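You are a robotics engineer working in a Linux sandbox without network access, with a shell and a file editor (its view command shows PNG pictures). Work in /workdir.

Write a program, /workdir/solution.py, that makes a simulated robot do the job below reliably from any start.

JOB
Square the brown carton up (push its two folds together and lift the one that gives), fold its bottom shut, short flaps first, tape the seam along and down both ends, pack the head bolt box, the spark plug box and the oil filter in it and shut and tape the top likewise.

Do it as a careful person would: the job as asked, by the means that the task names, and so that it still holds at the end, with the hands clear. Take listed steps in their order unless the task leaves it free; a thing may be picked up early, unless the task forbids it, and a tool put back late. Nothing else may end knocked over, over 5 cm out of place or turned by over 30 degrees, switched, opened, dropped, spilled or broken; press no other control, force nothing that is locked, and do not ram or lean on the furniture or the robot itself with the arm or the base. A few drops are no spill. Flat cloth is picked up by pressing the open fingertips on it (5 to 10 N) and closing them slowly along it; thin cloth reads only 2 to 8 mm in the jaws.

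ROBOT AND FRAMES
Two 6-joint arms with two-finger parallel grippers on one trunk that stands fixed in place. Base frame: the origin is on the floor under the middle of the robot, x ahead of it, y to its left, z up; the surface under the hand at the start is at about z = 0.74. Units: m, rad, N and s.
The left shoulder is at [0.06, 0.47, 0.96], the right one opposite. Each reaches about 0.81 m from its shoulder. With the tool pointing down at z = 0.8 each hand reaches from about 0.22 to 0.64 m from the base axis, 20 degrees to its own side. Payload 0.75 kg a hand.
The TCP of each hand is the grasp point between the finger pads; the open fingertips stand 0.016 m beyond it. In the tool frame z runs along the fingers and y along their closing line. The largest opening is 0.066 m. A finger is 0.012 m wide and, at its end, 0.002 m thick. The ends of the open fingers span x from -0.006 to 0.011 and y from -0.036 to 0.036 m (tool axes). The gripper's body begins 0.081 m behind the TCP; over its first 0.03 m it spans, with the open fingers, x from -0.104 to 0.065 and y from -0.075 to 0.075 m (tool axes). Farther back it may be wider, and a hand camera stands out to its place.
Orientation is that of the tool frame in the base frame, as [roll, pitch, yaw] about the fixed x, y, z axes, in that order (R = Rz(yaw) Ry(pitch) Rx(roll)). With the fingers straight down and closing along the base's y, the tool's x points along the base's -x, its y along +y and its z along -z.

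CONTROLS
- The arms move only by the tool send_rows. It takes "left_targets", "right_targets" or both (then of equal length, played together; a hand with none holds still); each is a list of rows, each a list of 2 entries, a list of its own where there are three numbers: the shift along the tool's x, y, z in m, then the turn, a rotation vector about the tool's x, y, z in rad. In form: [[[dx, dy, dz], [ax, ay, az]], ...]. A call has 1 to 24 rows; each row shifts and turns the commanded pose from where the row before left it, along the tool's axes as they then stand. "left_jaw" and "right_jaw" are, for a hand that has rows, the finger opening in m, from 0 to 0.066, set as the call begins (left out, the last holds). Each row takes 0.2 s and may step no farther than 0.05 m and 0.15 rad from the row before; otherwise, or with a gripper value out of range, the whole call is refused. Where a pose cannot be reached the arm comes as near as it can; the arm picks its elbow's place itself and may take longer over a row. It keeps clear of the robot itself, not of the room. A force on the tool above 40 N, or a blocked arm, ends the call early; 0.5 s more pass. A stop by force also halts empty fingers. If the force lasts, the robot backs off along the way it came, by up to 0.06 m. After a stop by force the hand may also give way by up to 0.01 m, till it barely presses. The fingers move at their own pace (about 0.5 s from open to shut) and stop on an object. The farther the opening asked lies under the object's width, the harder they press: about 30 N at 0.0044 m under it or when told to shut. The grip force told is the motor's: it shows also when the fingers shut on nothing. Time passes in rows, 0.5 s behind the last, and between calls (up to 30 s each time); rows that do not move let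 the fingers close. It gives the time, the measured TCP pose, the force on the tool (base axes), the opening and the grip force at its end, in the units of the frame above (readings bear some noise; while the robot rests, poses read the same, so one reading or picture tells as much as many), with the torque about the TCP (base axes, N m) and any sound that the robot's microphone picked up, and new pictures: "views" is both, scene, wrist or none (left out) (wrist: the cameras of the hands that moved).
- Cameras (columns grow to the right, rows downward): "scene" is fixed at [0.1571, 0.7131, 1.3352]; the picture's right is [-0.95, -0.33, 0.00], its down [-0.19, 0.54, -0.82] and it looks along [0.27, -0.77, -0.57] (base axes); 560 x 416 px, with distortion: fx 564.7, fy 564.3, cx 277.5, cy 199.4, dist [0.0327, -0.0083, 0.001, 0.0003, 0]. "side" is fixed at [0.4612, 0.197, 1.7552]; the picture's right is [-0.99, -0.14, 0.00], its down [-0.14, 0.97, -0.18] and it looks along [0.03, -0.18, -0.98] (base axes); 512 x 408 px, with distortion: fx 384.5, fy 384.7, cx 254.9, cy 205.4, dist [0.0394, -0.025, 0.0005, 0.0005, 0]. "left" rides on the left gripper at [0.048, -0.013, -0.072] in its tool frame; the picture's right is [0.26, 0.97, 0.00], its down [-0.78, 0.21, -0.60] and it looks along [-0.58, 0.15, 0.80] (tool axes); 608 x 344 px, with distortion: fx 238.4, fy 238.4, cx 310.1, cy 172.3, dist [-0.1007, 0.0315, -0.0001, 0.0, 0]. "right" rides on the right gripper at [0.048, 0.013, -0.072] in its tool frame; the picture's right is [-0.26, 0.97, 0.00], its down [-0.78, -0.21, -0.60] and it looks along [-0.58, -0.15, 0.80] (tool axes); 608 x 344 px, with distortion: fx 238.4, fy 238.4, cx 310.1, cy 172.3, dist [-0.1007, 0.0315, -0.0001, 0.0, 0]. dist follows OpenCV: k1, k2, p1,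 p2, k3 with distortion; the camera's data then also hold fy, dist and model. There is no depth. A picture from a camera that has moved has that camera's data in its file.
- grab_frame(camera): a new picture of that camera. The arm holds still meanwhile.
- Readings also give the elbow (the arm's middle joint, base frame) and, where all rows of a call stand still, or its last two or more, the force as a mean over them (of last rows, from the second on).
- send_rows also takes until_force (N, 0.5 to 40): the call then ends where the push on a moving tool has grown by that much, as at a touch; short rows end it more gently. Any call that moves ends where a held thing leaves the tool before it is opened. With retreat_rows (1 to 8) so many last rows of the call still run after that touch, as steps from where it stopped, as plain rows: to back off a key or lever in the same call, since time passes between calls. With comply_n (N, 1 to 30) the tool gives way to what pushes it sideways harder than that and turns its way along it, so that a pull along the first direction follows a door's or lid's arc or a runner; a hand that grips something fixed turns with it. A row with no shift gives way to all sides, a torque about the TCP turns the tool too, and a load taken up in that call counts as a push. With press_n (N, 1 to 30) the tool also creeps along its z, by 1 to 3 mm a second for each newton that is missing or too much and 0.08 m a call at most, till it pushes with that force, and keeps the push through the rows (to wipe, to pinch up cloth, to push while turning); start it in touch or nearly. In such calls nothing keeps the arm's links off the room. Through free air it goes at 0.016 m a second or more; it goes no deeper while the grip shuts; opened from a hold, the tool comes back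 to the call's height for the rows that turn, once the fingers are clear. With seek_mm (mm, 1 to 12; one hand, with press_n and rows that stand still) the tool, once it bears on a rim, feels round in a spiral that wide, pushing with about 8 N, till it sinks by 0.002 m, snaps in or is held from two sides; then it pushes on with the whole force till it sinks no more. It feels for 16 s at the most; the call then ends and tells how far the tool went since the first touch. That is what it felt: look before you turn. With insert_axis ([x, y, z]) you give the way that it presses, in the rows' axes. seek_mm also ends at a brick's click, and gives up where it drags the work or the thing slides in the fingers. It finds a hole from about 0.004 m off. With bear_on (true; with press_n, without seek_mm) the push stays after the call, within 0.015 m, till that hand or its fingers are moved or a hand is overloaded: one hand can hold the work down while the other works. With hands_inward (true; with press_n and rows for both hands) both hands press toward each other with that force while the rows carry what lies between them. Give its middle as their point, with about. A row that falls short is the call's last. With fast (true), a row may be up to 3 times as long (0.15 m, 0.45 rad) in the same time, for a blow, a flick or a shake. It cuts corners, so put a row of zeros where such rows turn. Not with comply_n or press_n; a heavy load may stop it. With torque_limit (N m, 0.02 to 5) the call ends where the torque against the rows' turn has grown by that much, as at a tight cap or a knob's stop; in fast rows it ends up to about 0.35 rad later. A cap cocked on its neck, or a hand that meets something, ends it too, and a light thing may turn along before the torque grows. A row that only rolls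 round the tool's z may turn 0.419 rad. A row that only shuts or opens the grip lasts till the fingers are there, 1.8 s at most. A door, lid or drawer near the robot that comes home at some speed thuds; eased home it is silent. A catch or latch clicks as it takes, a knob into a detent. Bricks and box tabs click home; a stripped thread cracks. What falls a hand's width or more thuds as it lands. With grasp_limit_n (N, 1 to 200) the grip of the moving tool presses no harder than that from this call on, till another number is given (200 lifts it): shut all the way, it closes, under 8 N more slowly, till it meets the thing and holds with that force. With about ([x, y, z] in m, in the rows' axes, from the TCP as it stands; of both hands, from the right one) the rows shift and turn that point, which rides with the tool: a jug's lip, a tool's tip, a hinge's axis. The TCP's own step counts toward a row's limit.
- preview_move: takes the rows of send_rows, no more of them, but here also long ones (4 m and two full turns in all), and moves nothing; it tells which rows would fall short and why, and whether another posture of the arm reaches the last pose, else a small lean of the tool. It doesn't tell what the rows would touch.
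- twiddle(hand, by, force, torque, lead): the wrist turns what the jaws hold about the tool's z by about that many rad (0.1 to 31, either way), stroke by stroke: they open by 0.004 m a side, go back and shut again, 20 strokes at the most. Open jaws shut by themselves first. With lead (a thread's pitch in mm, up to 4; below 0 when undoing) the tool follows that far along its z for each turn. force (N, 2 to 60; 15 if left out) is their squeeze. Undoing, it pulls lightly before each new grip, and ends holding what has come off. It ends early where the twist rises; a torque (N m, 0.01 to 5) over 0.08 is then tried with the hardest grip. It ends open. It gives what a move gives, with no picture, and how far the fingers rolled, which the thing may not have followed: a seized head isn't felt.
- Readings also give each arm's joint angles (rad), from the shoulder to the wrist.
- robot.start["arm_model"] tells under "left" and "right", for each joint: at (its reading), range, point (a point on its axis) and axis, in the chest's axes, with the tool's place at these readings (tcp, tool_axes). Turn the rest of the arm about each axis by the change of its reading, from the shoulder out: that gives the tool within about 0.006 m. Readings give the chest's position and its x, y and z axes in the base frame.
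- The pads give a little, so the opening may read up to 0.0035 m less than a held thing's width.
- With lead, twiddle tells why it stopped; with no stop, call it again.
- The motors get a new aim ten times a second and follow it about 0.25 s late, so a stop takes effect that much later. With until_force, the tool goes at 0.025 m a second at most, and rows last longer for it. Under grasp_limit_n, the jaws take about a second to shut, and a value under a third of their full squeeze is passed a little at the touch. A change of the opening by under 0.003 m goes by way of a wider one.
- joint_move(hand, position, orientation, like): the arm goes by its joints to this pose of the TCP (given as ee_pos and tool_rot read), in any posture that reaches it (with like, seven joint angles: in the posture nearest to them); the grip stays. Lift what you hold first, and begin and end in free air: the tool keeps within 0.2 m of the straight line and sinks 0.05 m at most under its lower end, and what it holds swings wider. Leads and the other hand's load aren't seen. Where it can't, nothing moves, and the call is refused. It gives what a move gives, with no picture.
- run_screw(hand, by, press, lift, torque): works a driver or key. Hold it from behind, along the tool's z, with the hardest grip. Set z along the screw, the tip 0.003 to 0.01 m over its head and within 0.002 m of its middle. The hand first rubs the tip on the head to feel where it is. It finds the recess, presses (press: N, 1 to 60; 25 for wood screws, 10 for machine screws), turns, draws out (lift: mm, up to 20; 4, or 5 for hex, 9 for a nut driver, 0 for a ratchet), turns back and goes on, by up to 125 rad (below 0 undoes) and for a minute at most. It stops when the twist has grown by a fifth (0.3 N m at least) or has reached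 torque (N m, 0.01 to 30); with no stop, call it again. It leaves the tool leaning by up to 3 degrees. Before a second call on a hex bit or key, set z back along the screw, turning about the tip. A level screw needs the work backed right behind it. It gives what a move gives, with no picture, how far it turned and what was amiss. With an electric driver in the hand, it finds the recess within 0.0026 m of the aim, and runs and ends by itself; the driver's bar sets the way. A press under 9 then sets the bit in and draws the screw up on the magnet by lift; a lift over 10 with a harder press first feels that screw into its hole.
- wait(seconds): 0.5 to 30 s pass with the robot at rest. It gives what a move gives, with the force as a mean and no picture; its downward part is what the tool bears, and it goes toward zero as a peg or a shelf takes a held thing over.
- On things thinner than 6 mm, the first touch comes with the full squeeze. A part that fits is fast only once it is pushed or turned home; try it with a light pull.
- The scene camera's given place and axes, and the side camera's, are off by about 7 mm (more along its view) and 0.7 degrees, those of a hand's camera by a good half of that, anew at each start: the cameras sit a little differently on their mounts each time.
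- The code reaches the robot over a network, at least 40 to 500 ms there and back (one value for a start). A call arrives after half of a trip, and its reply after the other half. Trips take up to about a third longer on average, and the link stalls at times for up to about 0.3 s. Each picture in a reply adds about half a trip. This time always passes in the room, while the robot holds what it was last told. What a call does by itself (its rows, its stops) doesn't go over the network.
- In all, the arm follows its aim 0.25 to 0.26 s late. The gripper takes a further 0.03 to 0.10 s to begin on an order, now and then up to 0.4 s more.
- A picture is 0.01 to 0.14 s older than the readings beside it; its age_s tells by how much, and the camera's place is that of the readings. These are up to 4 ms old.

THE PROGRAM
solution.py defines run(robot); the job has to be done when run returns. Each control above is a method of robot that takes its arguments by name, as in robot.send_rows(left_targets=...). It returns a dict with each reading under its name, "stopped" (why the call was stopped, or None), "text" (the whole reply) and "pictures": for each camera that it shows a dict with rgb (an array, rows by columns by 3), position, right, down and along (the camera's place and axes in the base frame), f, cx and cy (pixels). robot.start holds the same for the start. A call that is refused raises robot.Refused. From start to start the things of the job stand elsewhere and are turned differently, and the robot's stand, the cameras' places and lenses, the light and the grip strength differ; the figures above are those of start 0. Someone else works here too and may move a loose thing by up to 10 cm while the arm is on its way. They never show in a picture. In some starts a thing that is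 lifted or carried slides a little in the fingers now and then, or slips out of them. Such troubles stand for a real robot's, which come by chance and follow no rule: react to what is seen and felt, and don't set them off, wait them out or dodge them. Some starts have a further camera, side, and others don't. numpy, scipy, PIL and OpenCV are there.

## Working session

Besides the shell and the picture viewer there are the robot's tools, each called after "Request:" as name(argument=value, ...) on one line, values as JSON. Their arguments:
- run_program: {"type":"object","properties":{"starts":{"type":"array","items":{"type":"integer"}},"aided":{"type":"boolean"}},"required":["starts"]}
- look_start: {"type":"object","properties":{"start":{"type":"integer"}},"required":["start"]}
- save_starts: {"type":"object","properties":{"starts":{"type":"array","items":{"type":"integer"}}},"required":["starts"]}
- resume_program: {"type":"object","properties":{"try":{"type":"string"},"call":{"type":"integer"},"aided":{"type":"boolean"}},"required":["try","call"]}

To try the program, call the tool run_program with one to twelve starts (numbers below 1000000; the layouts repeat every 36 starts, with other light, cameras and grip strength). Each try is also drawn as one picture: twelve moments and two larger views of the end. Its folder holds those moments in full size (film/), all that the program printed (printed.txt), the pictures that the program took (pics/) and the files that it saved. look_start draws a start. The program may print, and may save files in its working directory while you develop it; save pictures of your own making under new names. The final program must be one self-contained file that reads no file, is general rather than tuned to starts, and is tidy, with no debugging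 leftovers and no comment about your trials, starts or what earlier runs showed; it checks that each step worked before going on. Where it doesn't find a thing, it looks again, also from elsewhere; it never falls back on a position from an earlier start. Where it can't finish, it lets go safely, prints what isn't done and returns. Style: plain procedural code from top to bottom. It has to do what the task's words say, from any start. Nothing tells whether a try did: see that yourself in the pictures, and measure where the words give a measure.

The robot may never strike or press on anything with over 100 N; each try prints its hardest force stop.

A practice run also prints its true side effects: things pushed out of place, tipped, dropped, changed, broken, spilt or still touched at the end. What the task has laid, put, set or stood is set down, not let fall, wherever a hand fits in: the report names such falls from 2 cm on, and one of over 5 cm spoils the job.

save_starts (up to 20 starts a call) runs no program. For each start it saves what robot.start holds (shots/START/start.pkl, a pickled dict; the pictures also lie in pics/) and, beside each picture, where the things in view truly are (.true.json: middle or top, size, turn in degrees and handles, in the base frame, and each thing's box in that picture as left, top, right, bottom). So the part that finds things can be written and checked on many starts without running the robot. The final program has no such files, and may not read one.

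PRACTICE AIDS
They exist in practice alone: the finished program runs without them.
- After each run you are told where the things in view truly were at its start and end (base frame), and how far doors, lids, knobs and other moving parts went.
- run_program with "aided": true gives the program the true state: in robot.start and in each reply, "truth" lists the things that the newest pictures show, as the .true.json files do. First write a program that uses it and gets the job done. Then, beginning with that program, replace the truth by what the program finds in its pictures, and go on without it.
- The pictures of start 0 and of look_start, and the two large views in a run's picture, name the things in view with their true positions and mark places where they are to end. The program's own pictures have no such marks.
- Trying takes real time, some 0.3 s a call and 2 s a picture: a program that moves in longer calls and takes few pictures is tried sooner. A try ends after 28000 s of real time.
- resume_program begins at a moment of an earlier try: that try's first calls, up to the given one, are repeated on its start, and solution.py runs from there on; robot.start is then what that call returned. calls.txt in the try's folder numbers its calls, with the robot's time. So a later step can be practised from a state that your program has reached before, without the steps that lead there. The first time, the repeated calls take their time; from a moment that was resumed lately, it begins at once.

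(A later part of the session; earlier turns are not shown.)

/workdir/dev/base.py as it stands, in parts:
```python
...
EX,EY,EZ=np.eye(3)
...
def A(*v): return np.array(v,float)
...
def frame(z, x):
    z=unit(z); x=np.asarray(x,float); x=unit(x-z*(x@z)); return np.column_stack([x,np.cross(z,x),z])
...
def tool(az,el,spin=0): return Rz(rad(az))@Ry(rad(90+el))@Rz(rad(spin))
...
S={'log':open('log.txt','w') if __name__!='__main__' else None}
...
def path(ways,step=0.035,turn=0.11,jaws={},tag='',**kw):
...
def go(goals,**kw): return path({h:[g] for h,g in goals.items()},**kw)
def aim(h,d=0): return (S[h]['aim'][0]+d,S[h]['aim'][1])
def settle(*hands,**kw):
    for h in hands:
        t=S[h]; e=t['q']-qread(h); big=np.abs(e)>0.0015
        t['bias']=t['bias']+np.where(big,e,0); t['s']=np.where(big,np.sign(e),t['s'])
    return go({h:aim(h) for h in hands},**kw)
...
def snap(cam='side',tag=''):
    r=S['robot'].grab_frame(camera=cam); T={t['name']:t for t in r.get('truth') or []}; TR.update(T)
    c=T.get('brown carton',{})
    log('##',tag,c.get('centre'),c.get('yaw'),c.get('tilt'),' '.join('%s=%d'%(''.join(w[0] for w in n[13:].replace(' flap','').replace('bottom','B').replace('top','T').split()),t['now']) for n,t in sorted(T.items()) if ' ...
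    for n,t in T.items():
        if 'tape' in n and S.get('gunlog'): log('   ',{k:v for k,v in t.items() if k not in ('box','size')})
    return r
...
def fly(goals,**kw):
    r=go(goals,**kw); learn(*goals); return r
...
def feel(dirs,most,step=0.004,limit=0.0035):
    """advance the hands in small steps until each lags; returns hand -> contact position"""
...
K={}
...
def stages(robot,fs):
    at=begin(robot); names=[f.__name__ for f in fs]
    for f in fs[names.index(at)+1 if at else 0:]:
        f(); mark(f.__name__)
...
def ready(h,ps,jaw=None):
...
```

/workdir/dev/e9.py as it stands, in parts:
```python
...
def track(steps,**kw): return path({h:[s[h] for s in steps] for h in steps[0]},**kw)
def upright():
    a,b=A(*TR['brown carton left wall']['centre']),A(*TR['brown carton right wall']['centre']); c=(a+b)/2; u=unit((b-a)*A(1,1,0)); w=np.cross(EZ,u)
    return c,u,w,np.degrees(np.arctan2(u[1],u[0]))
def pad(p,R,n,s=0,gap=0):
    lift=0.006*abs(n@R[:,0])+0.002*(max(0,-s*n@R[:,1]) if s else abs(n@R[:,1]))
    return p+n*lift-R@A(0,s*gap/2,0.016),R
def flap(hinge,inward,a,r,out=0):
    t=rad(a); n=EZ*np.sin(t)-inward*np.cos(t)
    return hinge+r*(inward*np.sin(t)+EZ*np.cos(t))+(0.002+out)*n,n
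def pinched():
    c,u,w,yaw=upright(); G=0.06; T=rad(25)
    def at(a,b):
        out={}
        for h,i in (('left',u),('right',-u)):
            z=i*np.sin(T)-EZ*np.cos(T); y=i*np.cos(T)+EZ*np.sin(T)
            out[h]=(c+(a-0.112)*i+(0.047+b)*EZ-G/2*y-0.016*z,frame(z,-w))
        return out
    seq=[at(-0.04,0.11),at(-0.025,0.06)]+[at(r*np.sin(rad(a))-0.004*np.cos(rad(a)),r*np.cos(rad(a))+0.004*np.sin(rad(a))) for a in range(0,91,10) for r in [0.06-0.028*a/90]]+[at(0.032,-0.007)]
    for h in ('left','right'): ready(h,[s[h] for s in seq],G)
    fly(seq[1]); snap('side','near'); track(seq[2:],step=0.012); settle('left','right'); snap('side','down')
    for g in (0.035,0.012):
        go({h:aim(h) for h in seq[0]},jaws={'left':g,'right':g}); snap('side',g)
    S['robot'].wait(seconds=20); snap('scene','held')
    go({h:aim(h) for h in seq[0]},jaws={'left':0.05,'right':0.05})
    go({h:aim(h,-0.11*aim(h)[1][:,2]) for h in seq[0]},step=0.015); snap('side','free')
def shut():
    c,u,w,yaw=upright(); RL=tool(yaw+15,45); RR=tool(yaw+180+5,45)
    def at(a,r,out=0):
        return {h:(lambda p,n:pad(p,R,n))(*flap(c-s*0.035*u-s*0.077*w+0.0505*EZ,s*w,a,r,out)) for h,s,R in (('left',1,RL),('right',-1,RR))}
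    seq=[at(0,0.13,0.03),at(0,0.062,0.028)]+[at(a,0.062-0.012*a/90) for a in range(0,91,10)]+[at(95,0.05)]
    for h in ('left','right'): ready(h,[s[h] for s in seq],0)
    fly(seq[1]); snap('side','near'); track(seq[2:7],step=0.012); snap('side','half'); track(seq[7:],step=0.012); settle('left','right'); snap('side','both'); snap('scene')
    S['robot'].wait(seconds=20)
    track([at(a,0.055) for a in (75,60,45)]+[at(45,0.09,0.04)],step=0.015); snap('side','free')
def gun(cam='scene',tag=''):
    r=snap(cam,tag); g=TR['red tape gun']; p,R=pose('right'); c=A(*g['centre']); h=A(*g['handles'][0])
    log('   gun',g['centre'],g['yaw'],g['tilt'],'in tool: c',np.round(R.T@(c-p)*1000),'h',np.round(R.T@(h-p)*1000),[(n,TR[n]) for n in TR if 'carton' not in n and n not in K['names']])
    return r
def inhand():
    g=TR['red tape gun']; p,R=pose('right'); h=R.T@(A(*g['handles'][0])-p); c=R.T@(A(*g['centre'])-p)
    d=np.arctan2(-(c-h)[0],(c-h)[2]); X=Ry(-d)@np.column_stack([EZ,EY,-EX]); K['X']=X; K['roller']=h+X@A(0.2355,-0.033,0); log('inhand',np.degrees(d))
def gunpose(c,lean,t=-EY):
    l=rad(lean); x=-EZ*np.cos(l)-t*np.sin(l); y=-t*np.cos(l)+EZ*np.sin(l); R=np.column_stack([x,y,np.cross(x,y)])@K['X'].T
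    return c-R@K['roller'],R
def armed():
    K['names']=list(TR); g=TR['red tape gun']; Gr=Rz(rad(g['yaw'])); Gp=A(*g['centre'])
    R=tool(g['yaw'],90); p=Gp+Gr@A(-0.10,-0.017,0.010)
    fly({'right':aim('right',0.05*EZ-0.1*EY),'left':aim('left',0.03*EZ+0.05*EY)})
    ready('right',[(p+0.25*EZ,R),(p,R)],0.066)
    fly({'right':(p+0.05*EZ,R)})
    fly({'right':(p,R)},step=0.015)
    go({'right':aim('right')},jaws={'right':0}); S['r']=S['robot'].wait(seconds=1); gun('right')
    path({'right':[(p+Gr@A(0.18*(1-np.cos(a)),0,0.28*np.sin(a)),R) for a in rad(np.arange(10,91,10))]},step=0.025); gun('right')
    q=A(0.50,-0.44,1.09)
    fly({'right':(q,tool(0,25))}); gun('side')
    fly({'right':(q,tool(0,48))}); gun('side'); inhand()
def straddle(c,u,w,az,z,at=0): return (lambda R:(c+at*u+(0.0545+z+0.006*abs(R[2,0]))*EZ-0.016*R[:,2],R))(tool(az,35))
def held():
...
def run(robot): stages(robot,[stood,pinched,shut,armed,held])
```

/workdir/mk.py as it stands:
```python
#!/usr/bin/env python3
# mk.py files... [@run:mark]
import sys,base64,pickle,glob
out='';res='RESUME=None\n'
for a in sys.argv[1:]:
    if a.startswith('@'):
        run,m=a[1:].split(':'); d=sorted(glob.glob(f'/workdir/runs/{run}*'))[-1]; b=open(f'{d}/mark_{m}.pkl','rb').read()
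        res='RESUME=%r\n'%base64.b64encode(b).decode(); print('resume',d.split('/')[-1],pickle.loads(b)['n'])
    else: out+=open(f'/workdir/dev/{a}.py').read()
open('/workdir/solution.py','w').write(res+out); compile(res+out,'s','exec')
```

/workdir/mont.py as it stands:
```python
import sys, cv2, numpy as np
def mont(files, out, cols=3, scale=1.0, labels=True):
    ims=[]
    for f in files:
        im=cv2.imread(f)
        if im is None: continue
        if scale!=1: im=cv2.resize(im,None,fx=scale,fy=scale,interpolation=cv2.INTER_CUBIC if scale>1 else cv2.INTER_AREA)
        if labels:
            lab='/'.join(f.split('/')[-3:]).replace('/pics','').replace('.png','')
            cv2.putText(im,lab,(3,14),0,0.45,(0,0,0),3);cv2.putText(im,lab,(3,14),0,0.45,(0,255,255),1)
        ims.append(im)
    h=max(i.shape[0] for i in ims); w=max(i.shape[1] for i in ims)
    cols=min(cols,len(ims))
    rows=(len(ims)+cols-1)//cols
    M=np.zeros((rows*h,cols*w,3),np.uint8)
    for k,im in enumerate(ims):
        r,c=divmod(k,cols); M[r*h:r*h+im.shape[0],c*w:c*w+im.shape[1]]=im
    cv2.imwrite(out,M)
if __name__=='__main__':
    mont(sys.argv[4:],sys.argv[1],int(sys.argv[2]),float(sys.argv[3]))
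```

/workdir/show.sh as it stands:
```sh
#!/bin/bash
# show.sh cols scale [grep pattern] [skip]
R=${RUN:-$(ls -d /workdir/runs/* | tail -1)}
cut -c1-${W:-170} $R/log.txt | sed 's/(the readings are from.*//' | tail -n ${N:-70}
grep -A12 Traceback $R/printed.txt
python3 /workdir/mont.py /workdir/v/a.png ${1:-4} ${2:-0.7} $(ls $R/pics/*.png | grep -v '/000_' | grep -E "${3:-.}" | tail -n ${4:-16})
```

Request:
resume_program(try="027_start24", call=59, aided=true)

```text
start 24: the program crashed; ended at 188 s after 46 calls; force stops 0; side effects: tape gun is still touched; picture: runs/038_start24/film.png
truly, at the start (base frame, m): brown carton middle [0.418, -0.036, 0.742], turned -90.0 degrees; head bolt box middle [0.532, 0.33, 0.763], turned -78.0 degrees; brown carton inside top [0.373, -0.036, 0.818], turned -90.0 degrees; spark plug box middle [0.454, 0.313, 0.761], turned -78.0 degrees; oil filter middle [0.376, 0.297, 0.775], turned -78.0 degrees; order board middle [0.449, 0.312, 0.749], turned -78.0 degrees; brown carton left bottom flap middle [0.333, -0.001, 0.748], turned to 0.0 degrees (shut 90.0, open 0.0); brown carton front bottom flap middle [0.329, -0.036, 0.742], turned to 0.0 degrees (shut 90.0, open 0.0); brown carton left wall middle [0.418, -0.001, 0.748], turned to 2.0 degrees (shut 90.0, open 0.0); brown carton back bottom flap middle [0.329, -0.186, 0.751], turned to 0.0 degrees (shut 90.0, open 0.0); brown carton back wall middle [0.418, -0.186, 0.751], turned to 178.0 degrees (shut 90.0, open 0.0); brown carton left top flap middle [0.503, -0.001, 0.748], turned to 0.0 degrees (shut 90.0, open 0.0); brown carton front top flap middle [0.507, -0.036, 0.742], turned to 0.0 degrees (shut 90.0, open 0.0); brown carton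 back top flap middle [0.507, -0.186, 0.751], turned to 0.0 degrees (shut 90.0, open 0.0); red tape gun middle [0.448, -0.42, 0.769], turned 0.0 degrees
truly, at the end (base frame, m): brown carton middle [0.404, -0.133, 0.866], turned -110.0 degrees; head bolt box middle [0.532, 0.33, 0.763], turned -78.0 degrees; brown carton inside top [0.476, -0.159, 0.911], turned -110.0 degrees; spark plug box middle [0.454, 0.313, 0.761], turned -78.0 degrees; oil filter middle [0.376, 0.297, 0.775], turned -78.0 degrees; brown carton front bottom flap middle [0.405, -0.133, 0.955], turned to 1.8 degrees (shut 90.0, open 0.0); red tape gun middle [0.522, -0.419, 0.981], turned 6.0 degrees; brown carton left bottom flap middle [0.499, -0.091, 0.907], turned to 100.0 degrees (shut 90.0, open 0.0); brown carton back bottom flap middle [0.518, -0.18, 0.94], turned to 53.6 degrees (shut 90.0, open 0.0); brown carton left wall middle [0.513, -0.056, 0.866], turned to 87.9 degrees (shut 90.0, open 0.0); brown carton right bottom flap middle [0.451, -0.231, 0.91], turned to 94.9 degrees (shut 90.0, open 0.0); brown carton front top flap middle [0.403, -0.132, 0.778], turned to -1.2 degrees (shut 90.0, open 0.0); brown carton back wall middle [0.546, -0.19, 0.866], turned to 92.1 degrees (shut 90.0, open 0.0); brown carton right wall middle [0.437, -0.267, 0.866], turned to 87.9 degrees (shut 90.0, open 0.0); brown carton left top flap middle [0.513, -0.056, 0.782], turned to -0.0 degrees (shut 90.0, open 0.0); brown carton back top flap middle [0.545, -0.19, 0.778], turned to 1.7 degrees (shut 90.0, open 0.0)
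truly, parts that move: brown carton left bottom flap turns from 90 (shut) to 0 (open) degrees: 0 at the start, 0 to 164.4 on the way, 100 at the end; brown carton front bottom flap turns from 90 (shut) to 0 (open) degrees: 0 at the start, 0 to 14.5 on the way, 1.8 at the end; brown carton left wall turns from 90 (shut) to 0 (open) degrees: 2 at the start, 2 to 92.4 on the way, 87.9 at the end; brown carton back bottom flap turns from 90 (shut) to 0 (open) degrees: 0 at the start, 0 to 90.8 on the way, 53.6 at the end; brown carton back wall turns from 90 (shut) to 0 (open) degrees: 178 at the start, 87.6 to 178 on the way, 92.1 at the end; brown carton left top flap turns from 90 (shut) to 0 (open) degrees: 0 at the start, 0 to 0 on the way, -0 at the end; brown carton front top flap turns from 90 (shut) to 0 (open) degrees: 0 at the start, -2.7 to 1.9 on the way, -1.2 at the end; brown carton back top flap turns from 90 (shut) to 0 (open) degrees: 0 at the start, 0 to 4.3 on the way, 1.7 at the end
Traceback (most recent call last):
  File "solution.py", line 256, in run
    def run(robot): stages(robot,[stood,pinched,shut,armed,held])
                    ~~~~~~^^^^^^^^^^^^^^^^^^^^^^^^^^^^^^^^^^^^^^^
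  File "solution.py", line 165, in stages
    f(); mark(f.__name__)
    ~^^
  File "solution.py", line 254, in held
    ready('left',seq,0.066); fly({'left':seq[1]}); snap('side','over'); go({'left':seq[2]},step=0.01); snap('side','down'); path({'left':seq[3:]},step=0.01); settle('left')
    ~~~~~^^^^^^^^^^^^^^^^^^
  File "solution.py", line 191, in ready
    fly({h:ps[0]},jaws={} if jaw is None else {h:jaw})
    ~~~^^^^^^^^^^^^^^^^^^^^^^^^^^^^^^^^^^^^^^^^^^^^^^^
  File "solution.py", line 128, in fly
    r=go(goals,**kw); learn(*goals); return r
  File "solution.py", line 106, in go
    def go(goals,**kw): return path({h:[g] for h,g in goals.items()},**kw)
                               ~~~~^^^^^^^^^^^^^^^^^^^^^^^^^^^^^^^^^^^^^^^
  File "solution.py", line 82, in path
    if q is None: log('UNREACHABLE',h,np.round(P[h][i][0],3)); raise RuntimeError('reach')
                                                               ^^^^^^^^^^^^^^^^^^^^^^^^^^^
RuntimeError: reach
```

```bash
cd /workdir && N=90 W=150 ./show.sh 5 0.65 . 20 | grep -v '^  File\|^    '
```

```text
ready left 0.26 -0.92 [44. 32. 53. 18. 77. 43.]
 l t 81.8 at [0.356 0.182 1.084] err [-4  2  4] rot [-0.5 -0.5 -0.2] F [ 9 -4 -1] gap 0.0656
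jump left 85.8 [  3.   1. -19.]
 l t 87.4 at [0.425 0.032 1.008] err [ -2   1 -17] rot [1.6 1.3 0. ] F [-11  12  -6] gap 0.0597
ready right 0.82 -0.17 [ 7.  4. 96. 25. 79.  1.]
TEXT ['right hand out of reach, approached as far as the arm can: row 5 (row 5: joint 5 at its end (1 is at the shoulder); short by 0.022 m and 0.0 ra
 r t 89.1 at [ 0.455 -0.386  0.944] err [   7   44 -106] rot [-0.2 -0.2 -0.4] F [-1  2 -6] gap 0.0659
jump right 94.2 [  2.  -1. -12.]
 r t 95.8 at [ 0.433 -0.343  1.014] err [  1  -2 -11] rot [-0.4  1.8 -0.1] F [-9 -2 -3] gap 0.0599
 l t 96.9 at [0.429 0.015 0.974] err [ 1 -1 -1] rot [-0.3  0.3 -0.2] F [ 2 -3  4] gap 0.0597
 r t 96.9 at [ 0.432 -0.325  0.974] err [ 0  1 -1] rot [ 0.2 -0.2 -0.1] F [ 2 -1  4] gap 0.0599
## near [0.353, -0.155, 0.866] -90.0 90 bB=0 bw=89 fB=0 fT=0 lB=0 lT=0 lw=90 rB=0 rT=0 rw=90
 l t 100.2 at [ 0.43  -0.046  0.916] err [ 2 -4  8] rot [-1.2 -0.5  0.6] F [ 5 -8  8] gap 0.0605
 r t 100.2 at [ 0.431 -0.263  0.914] err [0 6 6] rot [ 0.8 -0.5  0. ] F [2 4 9] gap 0.0608
 l t 101.0 at [ 0.428 -0.041  0.904] err [ 0  0 -4] rot [ 0.5 -0.  -0.1] F [ 4 -6  6] gap 0.0602
 r t 101.0 at [ 0.431 -0.267  0.908] err [0 2 0] rot [ 0.4 -0.1  0.1] F [1 6 7] gap 0.0608
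## down [0.352, -0.157, 0.866] -90.0 90 bB=0 bT=0 bw=90 fB=0 fT=1 lB=119 lT=0 lw=89 rB=101 rT=0 rw=89
 l t 102.3 at [ 0.424 -0.04   0.9  ] err [-4  1 -7] rot [ 1.   0.5 -0.7] F [-9  9  2] gap 0.0359
 r t 102.3 at [ 0.431 -0.268  0.906] err [ 0  1 -2] rot [-0.1 -0.1  0.2] F [-1  5  6] gap 0.0359
## 0.035 [0.35, -0.156, 0.866] -89.0 90 bB=0 bT=0 bw=91 fB=0 fT=1 lB=142 lT=0 lw=88 rB=121 rT=0 rw=88
 l t 103.6 at [ 0.424 -0.04   0.899] err [-4  1 -9] rot [ 1.1  0.3 -1.1] F [-11   8   1] gap 0.014
 r t 103.6 at [ 0.431 -0.271  0.904] err [ 0 -2 -4] rot [-0.4  0.2  0.1] F [0 5 6] gap 0.0135
## 0.012 [0.35, -0.156, 0.866] -89.0 90 bB=0 bT=0 bw=91 fB=0 fT=1 lB=164 lT=0 lw=88 rB=154 rT=0 rw=88
## held [0.35, -0.156, 0.866] -89.0 90 bB=0 bT=0 bw=91 fB=0 fT=1 lB=164 lT=0 lw=88 rB=156 rT=0 rw=88
 l t 125.7 at [ 0.426 -0.038  0.897] err [ -2   3 -11] rot [ 1.6  0.5 -1. ] F [ 4 -5  6] gap 0.05
 r t 125.7 at [ 0.432 -0.274  0.903] err [ 1 -5 -5] rot [-0.6  0.2 -0. ] F [2 2 4] gap 0.0505
 l t 127.9 at [0.427 0.009 0.999] err [ 0  4 -9] rot [ 1.2  0.2 -0.5] F [-2  1 -6] gap 0.0497
 r t 127.9 at [ 0.432 -0.322  1.005] err [ 0 -6 -3] rot [-1.1  0.1 -0.3] F [-1  0 -6] gap 0.0502
## free [0.349, -0.145, 0.866] -90.0 90 bB=0 bw=92 fB=0 fT=1 lB=108 lT=0 lw=87 rB=108 rT=0 rw=87
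MARK pinched 79
ready left 0.44 0.39 [ 64.  26.  65.  11.  45. -16.]
 l t 131.4 at [ 0.31  -0.099  1.049] err [-1  3 -8] rot [ 1.4  0.2 -0.4] F [  8 -15   4] gap 0.0
ready right 0.52 0.52 [ 15.  32.  55.  44.  85. -81.]
 r t 135.3 at [ 0.541 -0.199  1.046] err [  3  -5 -11] rot [-1.4  0.8 -0.5] F [-16  -5  -5] gap 0.0
 l t 136.7 at [ 0.313 -0.1    0.99 ] err [0 2 0] rot [ 0.  -0.1  0.1] F [ 1 -3  4] gap 0.0
 r t 136.7 at [ 0.537 -0.194  0.993] err [0 0 3] rot [ 0.2 -0.4  0. ] F [3 0 4] gap 0.0
## near [0.349, -0.145, 0.866] -90.0 90 bB=0 bT=0 bw=92 fB=0 fT=1 lB=108 lT=0 lw=87 rB=108 rT=0 rw=87
 l t 139.2 at [ 0.367 -0.109  0.979] err [-12  -7   4] rot [-0.5  0.3 -1.2] F [-16  14   1] gap 0.0
 r t 139.2 at [ 0.478 -0.197  0.986] err [ 6 -3 10] rot [ 1.  -1.6 -0.9] F [17  1  4] gap 0.0
## half [0.354, -0.142, 0.866] -100.0 90 bB=25 bT=0 bw=87 fB=14 fT=0 lB=100 lT=0 lw=92 rB=95 rT=0 rw=92
 l t 141.5 at [ 0.395 -0.107  0.939] err [-2 -5  9] rot [-0.8 -1.2 -1.1] F [ 1 -4 10] gap 0.0
 r t 141.5 at [ 0.455 -0.193  0.934] err [1 1 4] rot [ 0.6 -0.5 -0.2] F [-1  0  7] gap 0.0
 l t 142.3 at [ 0.397 -0.106  0.939] err [ 0 -4  9] rot [-0.8 -1.9 -1.1] F [  4 -11  15] gap 0.0
 r t 142.3 at [ 0.453 -0.193  0.93 ] err [-1  1  0] rot [0.1 0.1 0.2] F [3 0 6] gap 0.0
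## both [0.394, -0.14, 0.866] -109.0 90 bB=90 bT=4 bw=89 fB=4 fT=-2 lB=100 lT=0 lw=90 rB=94 rT=0 rw=90
##  [0.394, -0.14, 0.866] -109.0 90 bB=90 bT=4 bw=89 fB=4 fT=-2 lB=100 lT=0 lw=90 rB=94 rT=0 rw=90
 l t 165.8 at [ 0.38  -0.099  1.011] err [  3   3 -13] rot [1.2 1.  0.5] F [-1  2 -6] gap 0.0
 r t 165.8 at [ 0.473 -0.196  1.021] err [ 0 -2 -3] rot [-0.6  0.6 -0. ] F [-1  1 -6] gap 0.0
## free [0.404, -0.133, 0.866] -110.0 90 bB=53 bT=1 bw=92 fB=1 fT=-1 lB=100 lT=0 lw=87 rB=94 rT=0 rw=87
MARK shut 92
 r t 167.4 at [ 0.472 -0.296  1.071] err [-1 -1 -3] rot [-0.7  0.3  0.1] F [-1  1 -6] gap 0.0
 l t 167.4 at [ 0.382 -0.049  1.044] err [ 4  3 -9] rot [0.9 1.2 0.8] F [  9 -13   2] gap 0.0
ready right 0.39 0.39 [  6. -13. 110.  -0.  83.   6.]
 r t 171.5 at [ 0.348 -0.44   1.033] err [0 2 4] rot [ 0.3 -0.6 -0.1] F [8 1 2] gap 0.0659
 r t 173.4 at [ 0.347 -0.445  0.827] err [-1 -3 -2] rot [-0.3  0.3 -0.5] F [2 0 4] gap 0.0659
 r t 174.8 at [ 0.349 -0.442  0.779] err [1 0 0] rot [ 0.1  0.2 -0.3] F [3 0 5] gap 0.0659
 r t 176.2 at [ 0.348 -0.442  0.778] err [ 0  0 -1] rot [ 0.1  0.2 -0.1] F [ 3 -1  6] gap 0.0216
##  [0.404, -0.133, 0.866] -110.0 90 bB=53 bw=92 fB=1 fT=-1 lB=100 lT=0 lw=87 rB=94 rT=0 rw=87
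   gun [0.448, -0.425, 0.769] 0.0 0 in tool: c [-99.  17.   9.] h [-6.  0.  9.] []
 r t 182.3 at [ 0.528 -0.438  1.049] err [  0   4 -10] rot [-0.1  1.   0.9] F [-16  -2 -12] gap 0.0216
##  [0.404, -0.133, 0.866] -110.0 90 bB=53 bw=92 fB=1 fT=-1 lB=100 lT=0 lw=87 rB=94 rT=0 rw=87
   gun [0.576, -0.419, 0.949] 0.0 63 in tool: c [-50.  18.  99.] h [-5.  2. 17.] []
 r t 185.7 at [ 0.5   -0.438  1.08 ] err [  0   2 -10] rot [-0.5  1.3  0.4] F [10  2 -4] gap 0.0216
##  [0.404, -0.133, 0.866] -110.0 90 bB=53 bT=1 bw=92 fB=1 fT=-1 lB=100 lT=0 lw=87 rB=94 rw=87
   gun [0.563, -0.419, 0.981] 1.0 60 in tool: c [ 61.  20. 100.] h [ 9.  1. 22.] []
 r t 187.3 at [ 0.497 -0.439  1.093] err [-3  1  3] rot [ 0.2 -0.7  0.2] F [ -9   0 -10] gap 0.0216
##  [0.404, -0.133, 0.866] -110.0 90 bB=53 bT=1 bw=92 fB=1 fT=-1 lB=100 lT=0 lw=87 rB=94 rw=87
   gun [0.522, -0.419, 0.981] 6.0 81 in tool: c [58. 20. 99.] h [ 7.  1. 22.] []
inhand -33.29277405893897
MARK armed 105
ready left -9 -9 None
UNREACHABLE left [ 0.473 -0.149  1.025]
Traceback (most recent call last):
```

View /workdir/v/a.png

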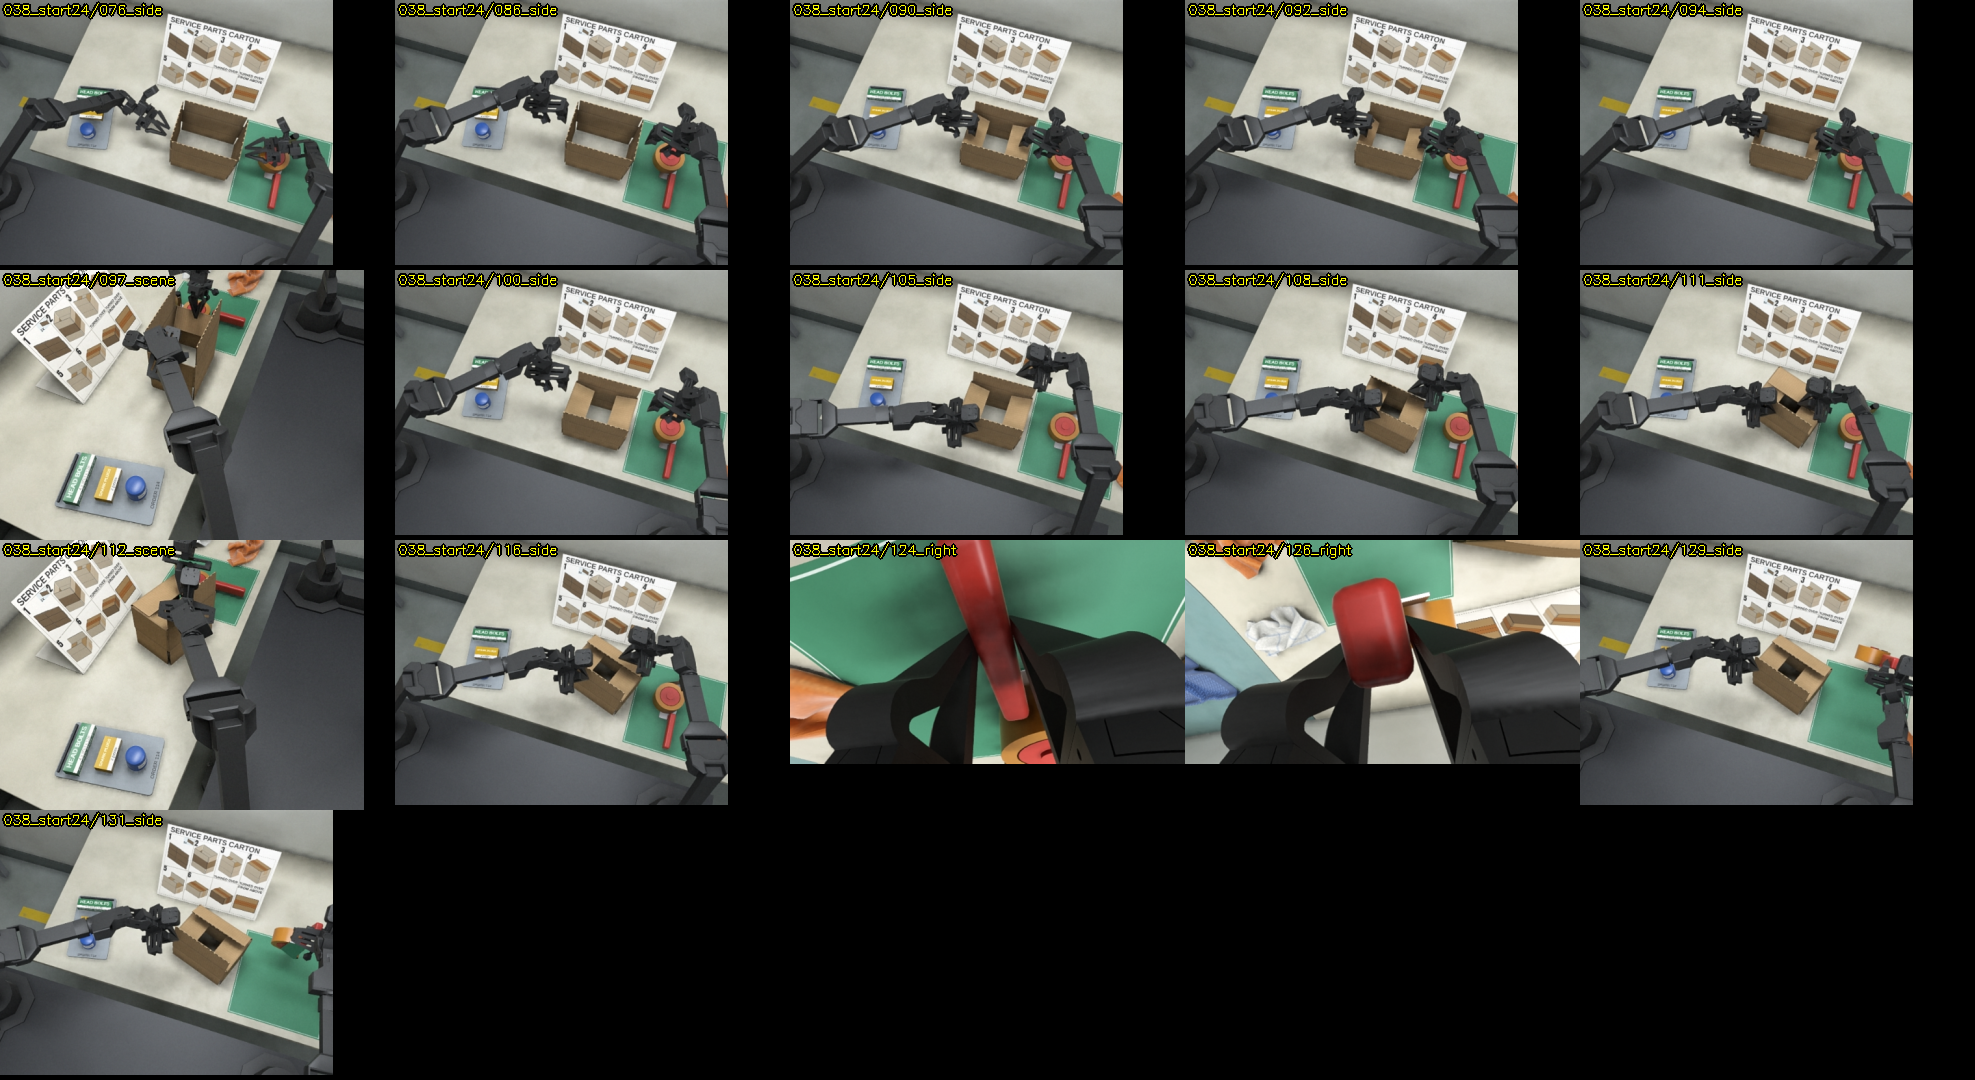

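```bash
cd /workdir
python3 - <<'E'
s=open('dev/e9.py').read()
a=s.index('def shut():'); b=s.index('def gun(')
s=s[:a]+'''def shut():
    c,u,w,yaw=upright(); RL=tool(yaw+30,45); RR=tool(yaw+180+5,45); RP=tool(yaw+180,28)
    def arc(s,R,at):
        f=lambda a,r,out=0:(lambda p,n:pad(p,R,n))(*flap(c+at*u-s*0.077*w+0.0505*EZ,s*w,a,r,out))
        return [f(0,0.13,0.03),f(0,0.062,0.028)]+[f(a,0.062-0.017*a/90) for a in range(0,91,10)]
    pin=lambda z:(c+0.114*u+0.04*w+(0.049+z)*EZ-RP@A(0.007,0,0.001),RP)
    F=arc(1,RL,-0.02); B=arc(-1,RR,0.04)
    ready('left',F,0); ready('right',[(pin(0.06)[0]+0.04*u,RP),pin(0.02),pin(0)],0); fly({'right':pin(0.03)}); fly({'right':pin(0.008),'left':F[1]},step=0.02)
    feel({'right':-EZ},0.03,step=0.003,limit=0.003); snap('side','pinned')
    path({'left':F[2:]},step=0.012); snap('side','front'); settle('left'); feel({'left':-EZ},0.02,step=0.003,limit=0.002); snap('side','pressed')
    path({'right':[aim('right',0.02*EZ+0.01*u),aim('right',0.11*EZ+0.04*u)]}); ready('right',B,0); fly({'right':B[1]})
    path({'right':B[2:]},step=0.012); settle('right'); feel({'right':-EZ},0.02,step=0.003,limit=0.002); snap('side','both'); snap('scene')
    S['robot'].wait(seconds=15)
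def straddle(c,u,w,az,z,at=0): return (lambda R:(c+at*u+(0.0525+z+0.006*abs(R[2,0]))*EZ-0.016*R[:,2],R))(tool(az,35))
def held():
    c,u,w,yaw=upright(); K['c']=c,u,w,yaw
    seq=[straddle(c,u,w,yaw+30,z,-0.03) for z in (0.07,0.055,0.002)]
    fly({'left':aim('left',0.07*EZ-0.02*w)}); fly({'left':seq[1]},jaws={'left':0.066}); snap('side','over'); go({'left':seq[2]},step=0.01); settle('left'); snap('side','down')
    path({'left':[straddle(c,u,w,yaw+a,0.002,-0.03+0.025*(a-30)/27) for a in (40,50,57)]},step=0.01)
    feel({'left':-EZ},0.02,step=0.003,limit=0.004); snap('side','pressed')
    fly({'right':aim('right',0.07*EZ+0.05*u)}); snap('scene')
'''+s[b:s.index('def straddle(')]+'def run(robot): stages(robot,[stood,pinched,shut,held,armed])\n'
s=s.replace("for g in (0.035,0.012):","for g in (0.035,0.018):").replace("fly({'right':aim('right',0.05*EZ-0.1*EY),'left':aim('left',0.03*EZ+0.05*EY)})","fly({'right':aim('right',0.05*EZ-0.1*EY)})").replace("tool(0,25))","tool(0,15))")
open('dev/e9.py','w').write(s)
E
python3 mk.py base e9 @027:stood
```

```text
resume 027_start24 59
```

Request:
resume_program(try="027_start24", call=59, aided=true)

```text
start 24: the program ran to its end; ended at 207 s after 71 calls; force stops 0; side effects: tape gun is still touched; picture: runs/039_start24/film.png
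truly, at the start (base frame, m): brown carton middle [0.418, -0.036, 0.742], turned -90.0 degrees; head bolt box middle [0.532, 0.33, 0.763], turned -78.0 degrees; brown carton inside top [0.373, -0.036, 0.818], turned -90.0 degrees; spark plug box middle [0.454, 0.313, 0.761], turned -78.0 degrees; oil filter middle [0.376, 0.297, 0.775], turned -78.0 degrees; order board middle [0.449, 0.312, 0.749], turned -78.0 degrees; brown carton left bottom flap middle [0.333, -0.001, 0.748], turned to 0.0 degrees (shut 90.0, open 0.0); brown carton front bottom flap middle [0.329, -0.036, 0.742], turned to 0.0 degrees (shut 90.0, open 0.0); brown carton left wall middle [0.418, -0.001, 0.748], turned to 2.0 degrees (shut 90.0, open 0.0); brown carton back bottom flap middle [0.329, -0.186, 0.751], turned to 0.0 degrees (shut 90.0, open 0.0); brown carton back wall middle [0.418, -0.186, 0.751], turned to 178.0 degrees (shut 90.0, open 0.0); brown carton left top flap middle [0.503, -0.001, 0.748], turned to 0.0 degrees (shut 90.0, open 0.0); brown carton front top flap middle [0.507, -0.036, 0.742], turned to 0.0 degrees (shut 90.0, open 0.0); brown carton back top flap middle [0.507, -0.186, 0.751], turned to 0.0 degrees (shut 90.0, open 0.0); red tape gun middle [0.448, -0.42, 0.769], turned 0.0 degrees
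truly, at the end (base frame, m): brown carton middle [0.496, -0.133, 0.866], turned -136.0 degrees; head bolt box middle [0.532, 0.33, 0.763], turned -78.0 degrees; brown carton inside top [0.549, -0.188, 0.911], turned -136.0 degrees; spark plug box middle [0.454, 0.313, 0.761], turned -78.0 degrees; oil filter middle [0.376, 0.297, 0.775], turned -78.0 degrees; brown carton front bottom flap middle [0.497, -0.133, 0.955], turned to 1.4 degrees (shut 90.0, open 0.0); brown carton right bottom flap middle [0.495, -0.242, 0.914], turned to 88.2 degrees (shut 90.0, open 0.0); brown carton front top flap middle [0.496, -0.133, 0.778], turned to -0.1 degrees (shut 90.0, open 0.0); brown carton right wall middle [0.466, -0.267, 0.866], turned to 87.8 degrees (shut 90.0, open 0.0); red tape gun middle [0.516, -0.418, 0.981], turned 7.0 degrees; brown carton left bottom flap middle [0.6, -0.138, 0.909], turned to 96.3 degrees (shut 90.0, open 0.0); brown carton back bottom flap middle [0.583, -0.232, 0.948], turned to 35.3 degrees (shut 90.0, open 0.0); brown carton right top flap middle [0.467, -0.267, 0.781], turned to 1.4 degrees (shut 90.0, open 0.0); brown carton left wall middle [0.628, -0.113, 0.866], turned to 87.8 degrees (shut 90.0, open 0.0); brown carton back wall middle [0.598, -0.247, 0.866], turned to 92.2 degrees (shut 90.0, open 0.0); brown carton left top flap middle [0.627, -0.113, 0.781], turned to 1.5 degrees (shut 90.0, open 0.0)
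truly, parts that move: brown carton left bottom flap turns from 90 (shut) to 0 (open) degrees: 0 at the start, 0 to 158.6 on the way, 96.3 at the end; brown carton front bottom flap turns from 90 (shut) to 0 (open) degrees: 0 at the start, -1.4 to 3.7 on the way, 1.4 at the end; brown carton left wall turns from 90 (shut) to 0 (open) degrees: 2 at the start, 2 to 92.5 on the way, 87.8 at the end; brown carton back bottom flap turns from 90 (shut) to 0 (open) degrees: 0 at the start, -0.1 to 62.8 on the way, 35.3 at the end; brown carton back wall turns from 90 (shut) to 0 (open) degrees: 178 at the start, 87.5 to 178 on the way, 92.2 at the end; brown carton left top flap turns from 90 (shut) to 0 (open) degrees: 0 at the start, 0 to 1.7 on the way, 1.5 at the end; brown carton front top flap turns from 90 (shut) to 0 (open) degrees: 0 at the start, -2.8 to 1.6 on the way, -0.1 at the end; brown carton back top flap turns from 90 (shut) to 0 (open) degrees: 0 at the start, -0.5 to 16.3 on the way, 5.5 at the end
```

```bash
cd /workdir && N=120 W=150 ./show.sh 5 0.65 . 15 | grep -v '^  File\|^    \|^ [lr] t' 
```

```text
ready left 0.26 -0.92 [44. 32. 53. 18. 77. 43.]
jump left 85.8 [  3.   1. -20.]
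ready right 0.82 -0.17 [ 7.  4. 96. 25. 79.  1.]
TEXT ['right hand out of reach, approached as far as the arm can: row 5 (row 5: joint 5 at its end (1 is at the shoulder); short by 0.022 m and 0.0 ra
jump right 94.2 [  1.  -1. -13.]
## near [0.353, -0.155, 0.866] -90.0 90 bB=0 bw=89 fB=0 fT=0 lB=0 lT=0 lw=90 rB=0 rT=0 rw=90
## down [0.352, -0.157, 0.866] -90.0 90 bB=0 bT=0 bw=90 fB=0 fT=1 lB=117 lT=0 lw=89 rB=102 rT=0 rw=89
## 0.035 [0.35, -0.155, 0.866] -89.0 90 bB=0 bT=0 bw=92 fB=0 fT=1 lB=143 lT=0 lw=87 rB=117 rT=0 rw=87
## 0.018 [0.35, -0.154, 0.866] -89.0 90 bB=0 bT=0 bw=93 fB=0 fT=1 lB=157 lT=0 lw=86 rB=136 rT=0 rw=86
## held [0.35, -0.154, 0.866] -89.0 90 bB=0 bT=0 bw=93 fB=0 fT=1 lB=158 lT=0 lw=86 rB=139 rT=0 rw=86
## free [0.351, -0.142, 0.866] -90.0 90 bB=0 bw=92 fB=0 fT=0 lB=99 lT=0 lw=87 rB=99 rT=0 rw=87
MARK pinched 79
ready left 0.38 0.38 [69. 28. 61. -8. 46. 11.]
ready right 0.8 0.8 [  -0.   17.  103.   65.   76. -118.]
feel r t 138.8 at [ 0.467 -0.257  0.927] err [0 0 1] rot [ 0.1 -0.2  0.1] F [2 1 2] gap 0.0
feel r t 139.7 at [ 0.467 -0.257  0.927] err [0 0 3] rot [ 0.2 -0.2  0. ] F [3 0 6] gap 0.0
## pinned [0.351, -0.142, 0.866] -90.0 90 bB=0 bT=0 bw=92 fB=0 fT=0 lB=99 lw=87 rB=99 rT=0 rw=87
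## front [0.397, -0.133, 0.866] -106.0 90 bB=0 bT=3 bw=87 fB=1 fT=-1 lB=96 lT=0 lw=92 rB=98 rT=0 rw=92
feel l t 144.8 at [ 0.393 -0.116  0.939] err [ 3 -1  8] rot [-0.3 -1.2 -0.5] F [ 0  0 12] gap 0.0
## pressed [0.399, -0.134, 0.866] -106.0 90 bB=0 bT=4 bw=87 fB=1 fT=-2 lB=96 lT=0 lw=92 rB=99 rT=0 rw=92
ready right 0.52 0.52 [ 15.  32.  55.  44.  85. -80.]
feel r t 154.1 at [ 0.464 -0.198  0.948] err [ 4 -1 17] rot [ 0.8 -3.3  1.1] F [ 4 -7 39] gap 0.0
## both [0.398, -0.134, 0.866] -106.0 90 bB=3 bT=2 bw=88 fB=1 fT=-1 lB=96 lT=0 lw=91 rB=84 rT=0 rw=91
##  [0.398, -0.134, 0.866] -106.0 90 bB=3 bT=2 bw=88 fB=1 fT=-1 lB=96 lT=0 lw=91 rB=84 rT=0 rw=91
MARK shut 100
## over [0.493, -0.129, 0.873] -132.0 93 bB=61 bT=15 bw=87 fB=3 fT=-1 lB=96 lT=1 lw=92 rB=119 rT=1 rw=92
## down [0.504, -0.131, 0.866] -137.0 91 bB=61 bT=14 bw=87 fB=1 fT=0 lB=96 lT=1 lw=92 rB=120 rT=1 rw=92
feel l t 178.8 at [ 0.463 -0.137  0.923] err [-3  1 -9] rot [ 0.4  0.5 -0.1] F [ 1 -4  4] gap 0.0659
feel l t 179.7 at [ 0.463 -0.137  0.917] err [ -3   0 -12] rot [ 0.7  0.6 -0.2] F [0 0 3] gap 0.0659
feel l t 180.6 at [ 0.463 -0.138  0.916] err [ -3   0 -10] rot [ 0.6  0.5 -0.1] F [ 1 -5  4] gap 0.0659
feel l t 181.4 at [ 0.463 -0.137  0.911] err [ -3   0 -11] rot [ 0.7  0.5 -0.1] F [1 0 4] gap 0.0659
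feel l t 182.3 at [ 0.463 -0.138  0.91 ] err [ -3   0 -10] rot [ 0.6  0.4 -0.1] F [ 2 -4  4] gap 0.0659
feel l t 183.1 at [ 0.463 -0.137  0.904] err [ -3   0 -12] rot [ 0.8  0.6 -0.2] F [-1  2  3] gap 0.0659
feel l t 184.0 at [ 0.463 -0.138  0.904] err [-3  0 -9] rot [ 0.6  0.4 -0.1] F [ 3 -4  4] gap 0.0659
## pressed [0.501, -0.131, 0.866] -137.0 91 bB=62 bT=13 bw=87 fB=1 fT=0 lB=96 lT=1 lw=92 rB=121 rT=1 rw=92
##  [0.496, -0.133, 0.866] -136.0 90 bB=35 bT=5 bw=92 fB=1 fT=0 lB=96 lT=1 lw=87 rB=88 rT=1 rw=87
MARK held 117
ready right 0.39 0.39 [  6. -13. 110.  -0.  83.   6.]
##  [0.496, -0.133, 0.866] -136.0 90 bB=35 bw=92 fB=1 fT=0 lB=96 lT=1 lw=87 rB=88 rT=1 rw=87
   gun [0.447, -0.424, 0.769] 0.0 0 in tool: c [-99.  17.   6.] h [-6.  0.  6.] []
##  [0.496, -0.133, 0.866] -136.0 90 bB=35 bw=92 fB=1 fT=0 lB=96 lT=1 lw=87 rB=88 rT=1 rw=87
   gun [0.578, -0.427, 0.951] 0.0 61 in tool: c [-53.  18.  97.] h [-7.  2. 15.] []
TEXT ["right hand out of reach, approached as far as the arm can: row 12 (row 12: the arm can't take that pose from this posture; short by 0.006 m and
##  [0.496, -0.133, 0.866] -136.0 90 bB=35 bw=92 fB=1 fT=0 lB=96 lT=1 lw=87 rB=88 rT=1 rw=87
   gun [0.566, -0.426, 0.979] 0.0 61 in tool: c [62. 19. 99.] h [ 8.  1. 23.] []
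##  [0.496, -0.133, 0.866] -136.0 90 bB=35 bw=92 fB=1 fT=0 lB=96 lT=1 lw=87 rB=88 rT=1 rw=87
   gun [0.516, -0.418, 0.981] 7.0 84 in tool: c [61. 19. 98.] h [ 6.  1. 22.] []
inhand -36.05369851899345
MARK armed 130
```

View /workdir/v/a.png

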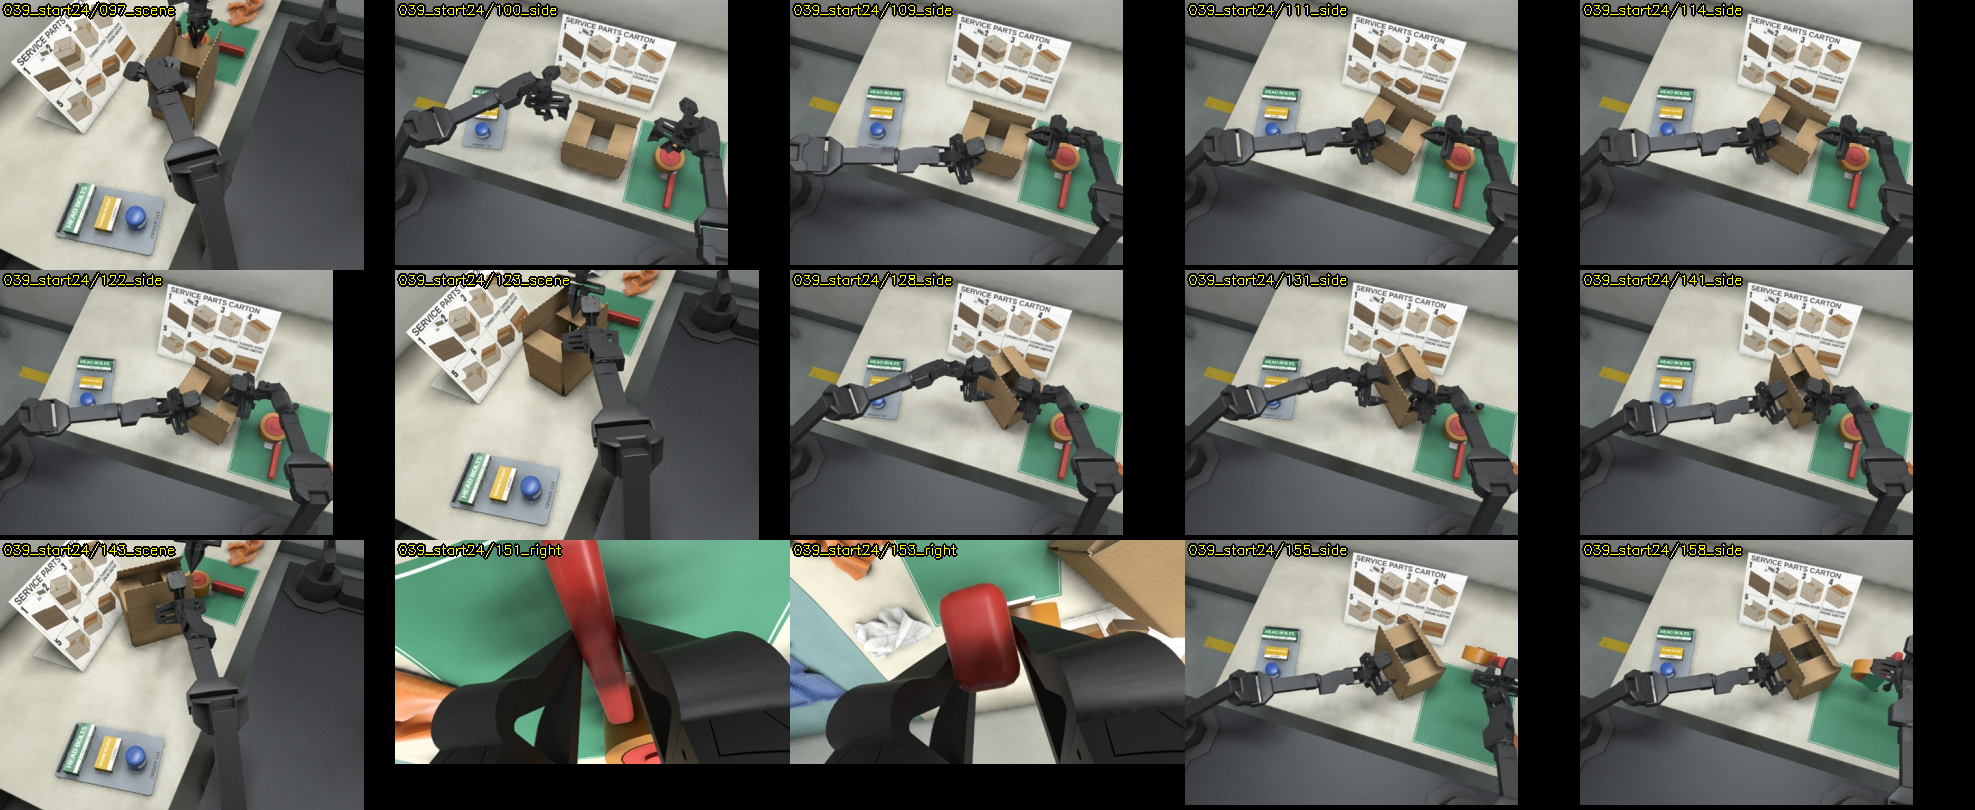

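```bash
cd /workdir && python3 - <<'E'
s=open('dev/e9.py').read()
a=s.index('def shut():'); b=s.index('def straddle(')
s=s[:a]+'''def shut():
    c,u,w,yaw=upright(); RL=frame(tool(yaw+20,42)[:,2],-w); RR=frame(tool(yaw+180+12,42)[:,2],-w)
    def at(a,r,out=0):
        return {h:(lambda p,n:pad(p,R,n))(*flap(c-s*0.077*w+0.0505*EZ,s*w,a,r,out)) for h,s,R in (('left',1,RL),('right',-1,RR))}
    seq=[at(0,0.13,0.03),at(0,0.062,0.024)]+[at(a,0.062-max(0,a-60)*0.0004) for a in range(0,91,10)]
    for h in ('left','right'): ready(h,[s[h] for s in seq],0)
    fly(seq[1]); settle('left','right'); snap('side','near'); track(seq[2:6],step=0.012); snap('side',30); track(seq[6:9],step=0.012); snap('side',60); track(seq[9:],step=0.012); settle('left','right')
    feel({'left':-EZ,'right':-EZ},0.02,step=0.003,limit=0.002); snap('side','both'); snap('scene')
    S['robot'].wait(seconds=15)
'''+s[b:]
s=s.replace("""    fly({'left':aim('left',0.07*EZ-0.02*w)}); fly({'left':seq[1]},jaws={'left':0.066}); snap""","""    fly({'right':aim('right',0.08*EZ+0.02*w),'left':aim('left',0.08*EZ-0.02*w)},step=0.015); snap('side','free'); fly({'right':aim('right',0.02*EZ+0.1*u)})
    ready('left',seq,0.066); fly({'left':seq[1]}); snap""").replace("fly({'right':aim('right',0.07*EZ+0.05*u)}); snap('scene')","snap('scene')").replace("tool(0,15))","tool(0,22))").replace("q=A(0.50,-0.44,1.09)","q=A(0.52,-0.44,1.06)")
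s=s.replace("[stood,pinched,shut,held,armed]","[stood,pinched,shut,held]")
open('dev/e9.py','w').write(s)
E
python3 mk.py base e9 @039:pinched
```

```text
resume 039_start24 79
```

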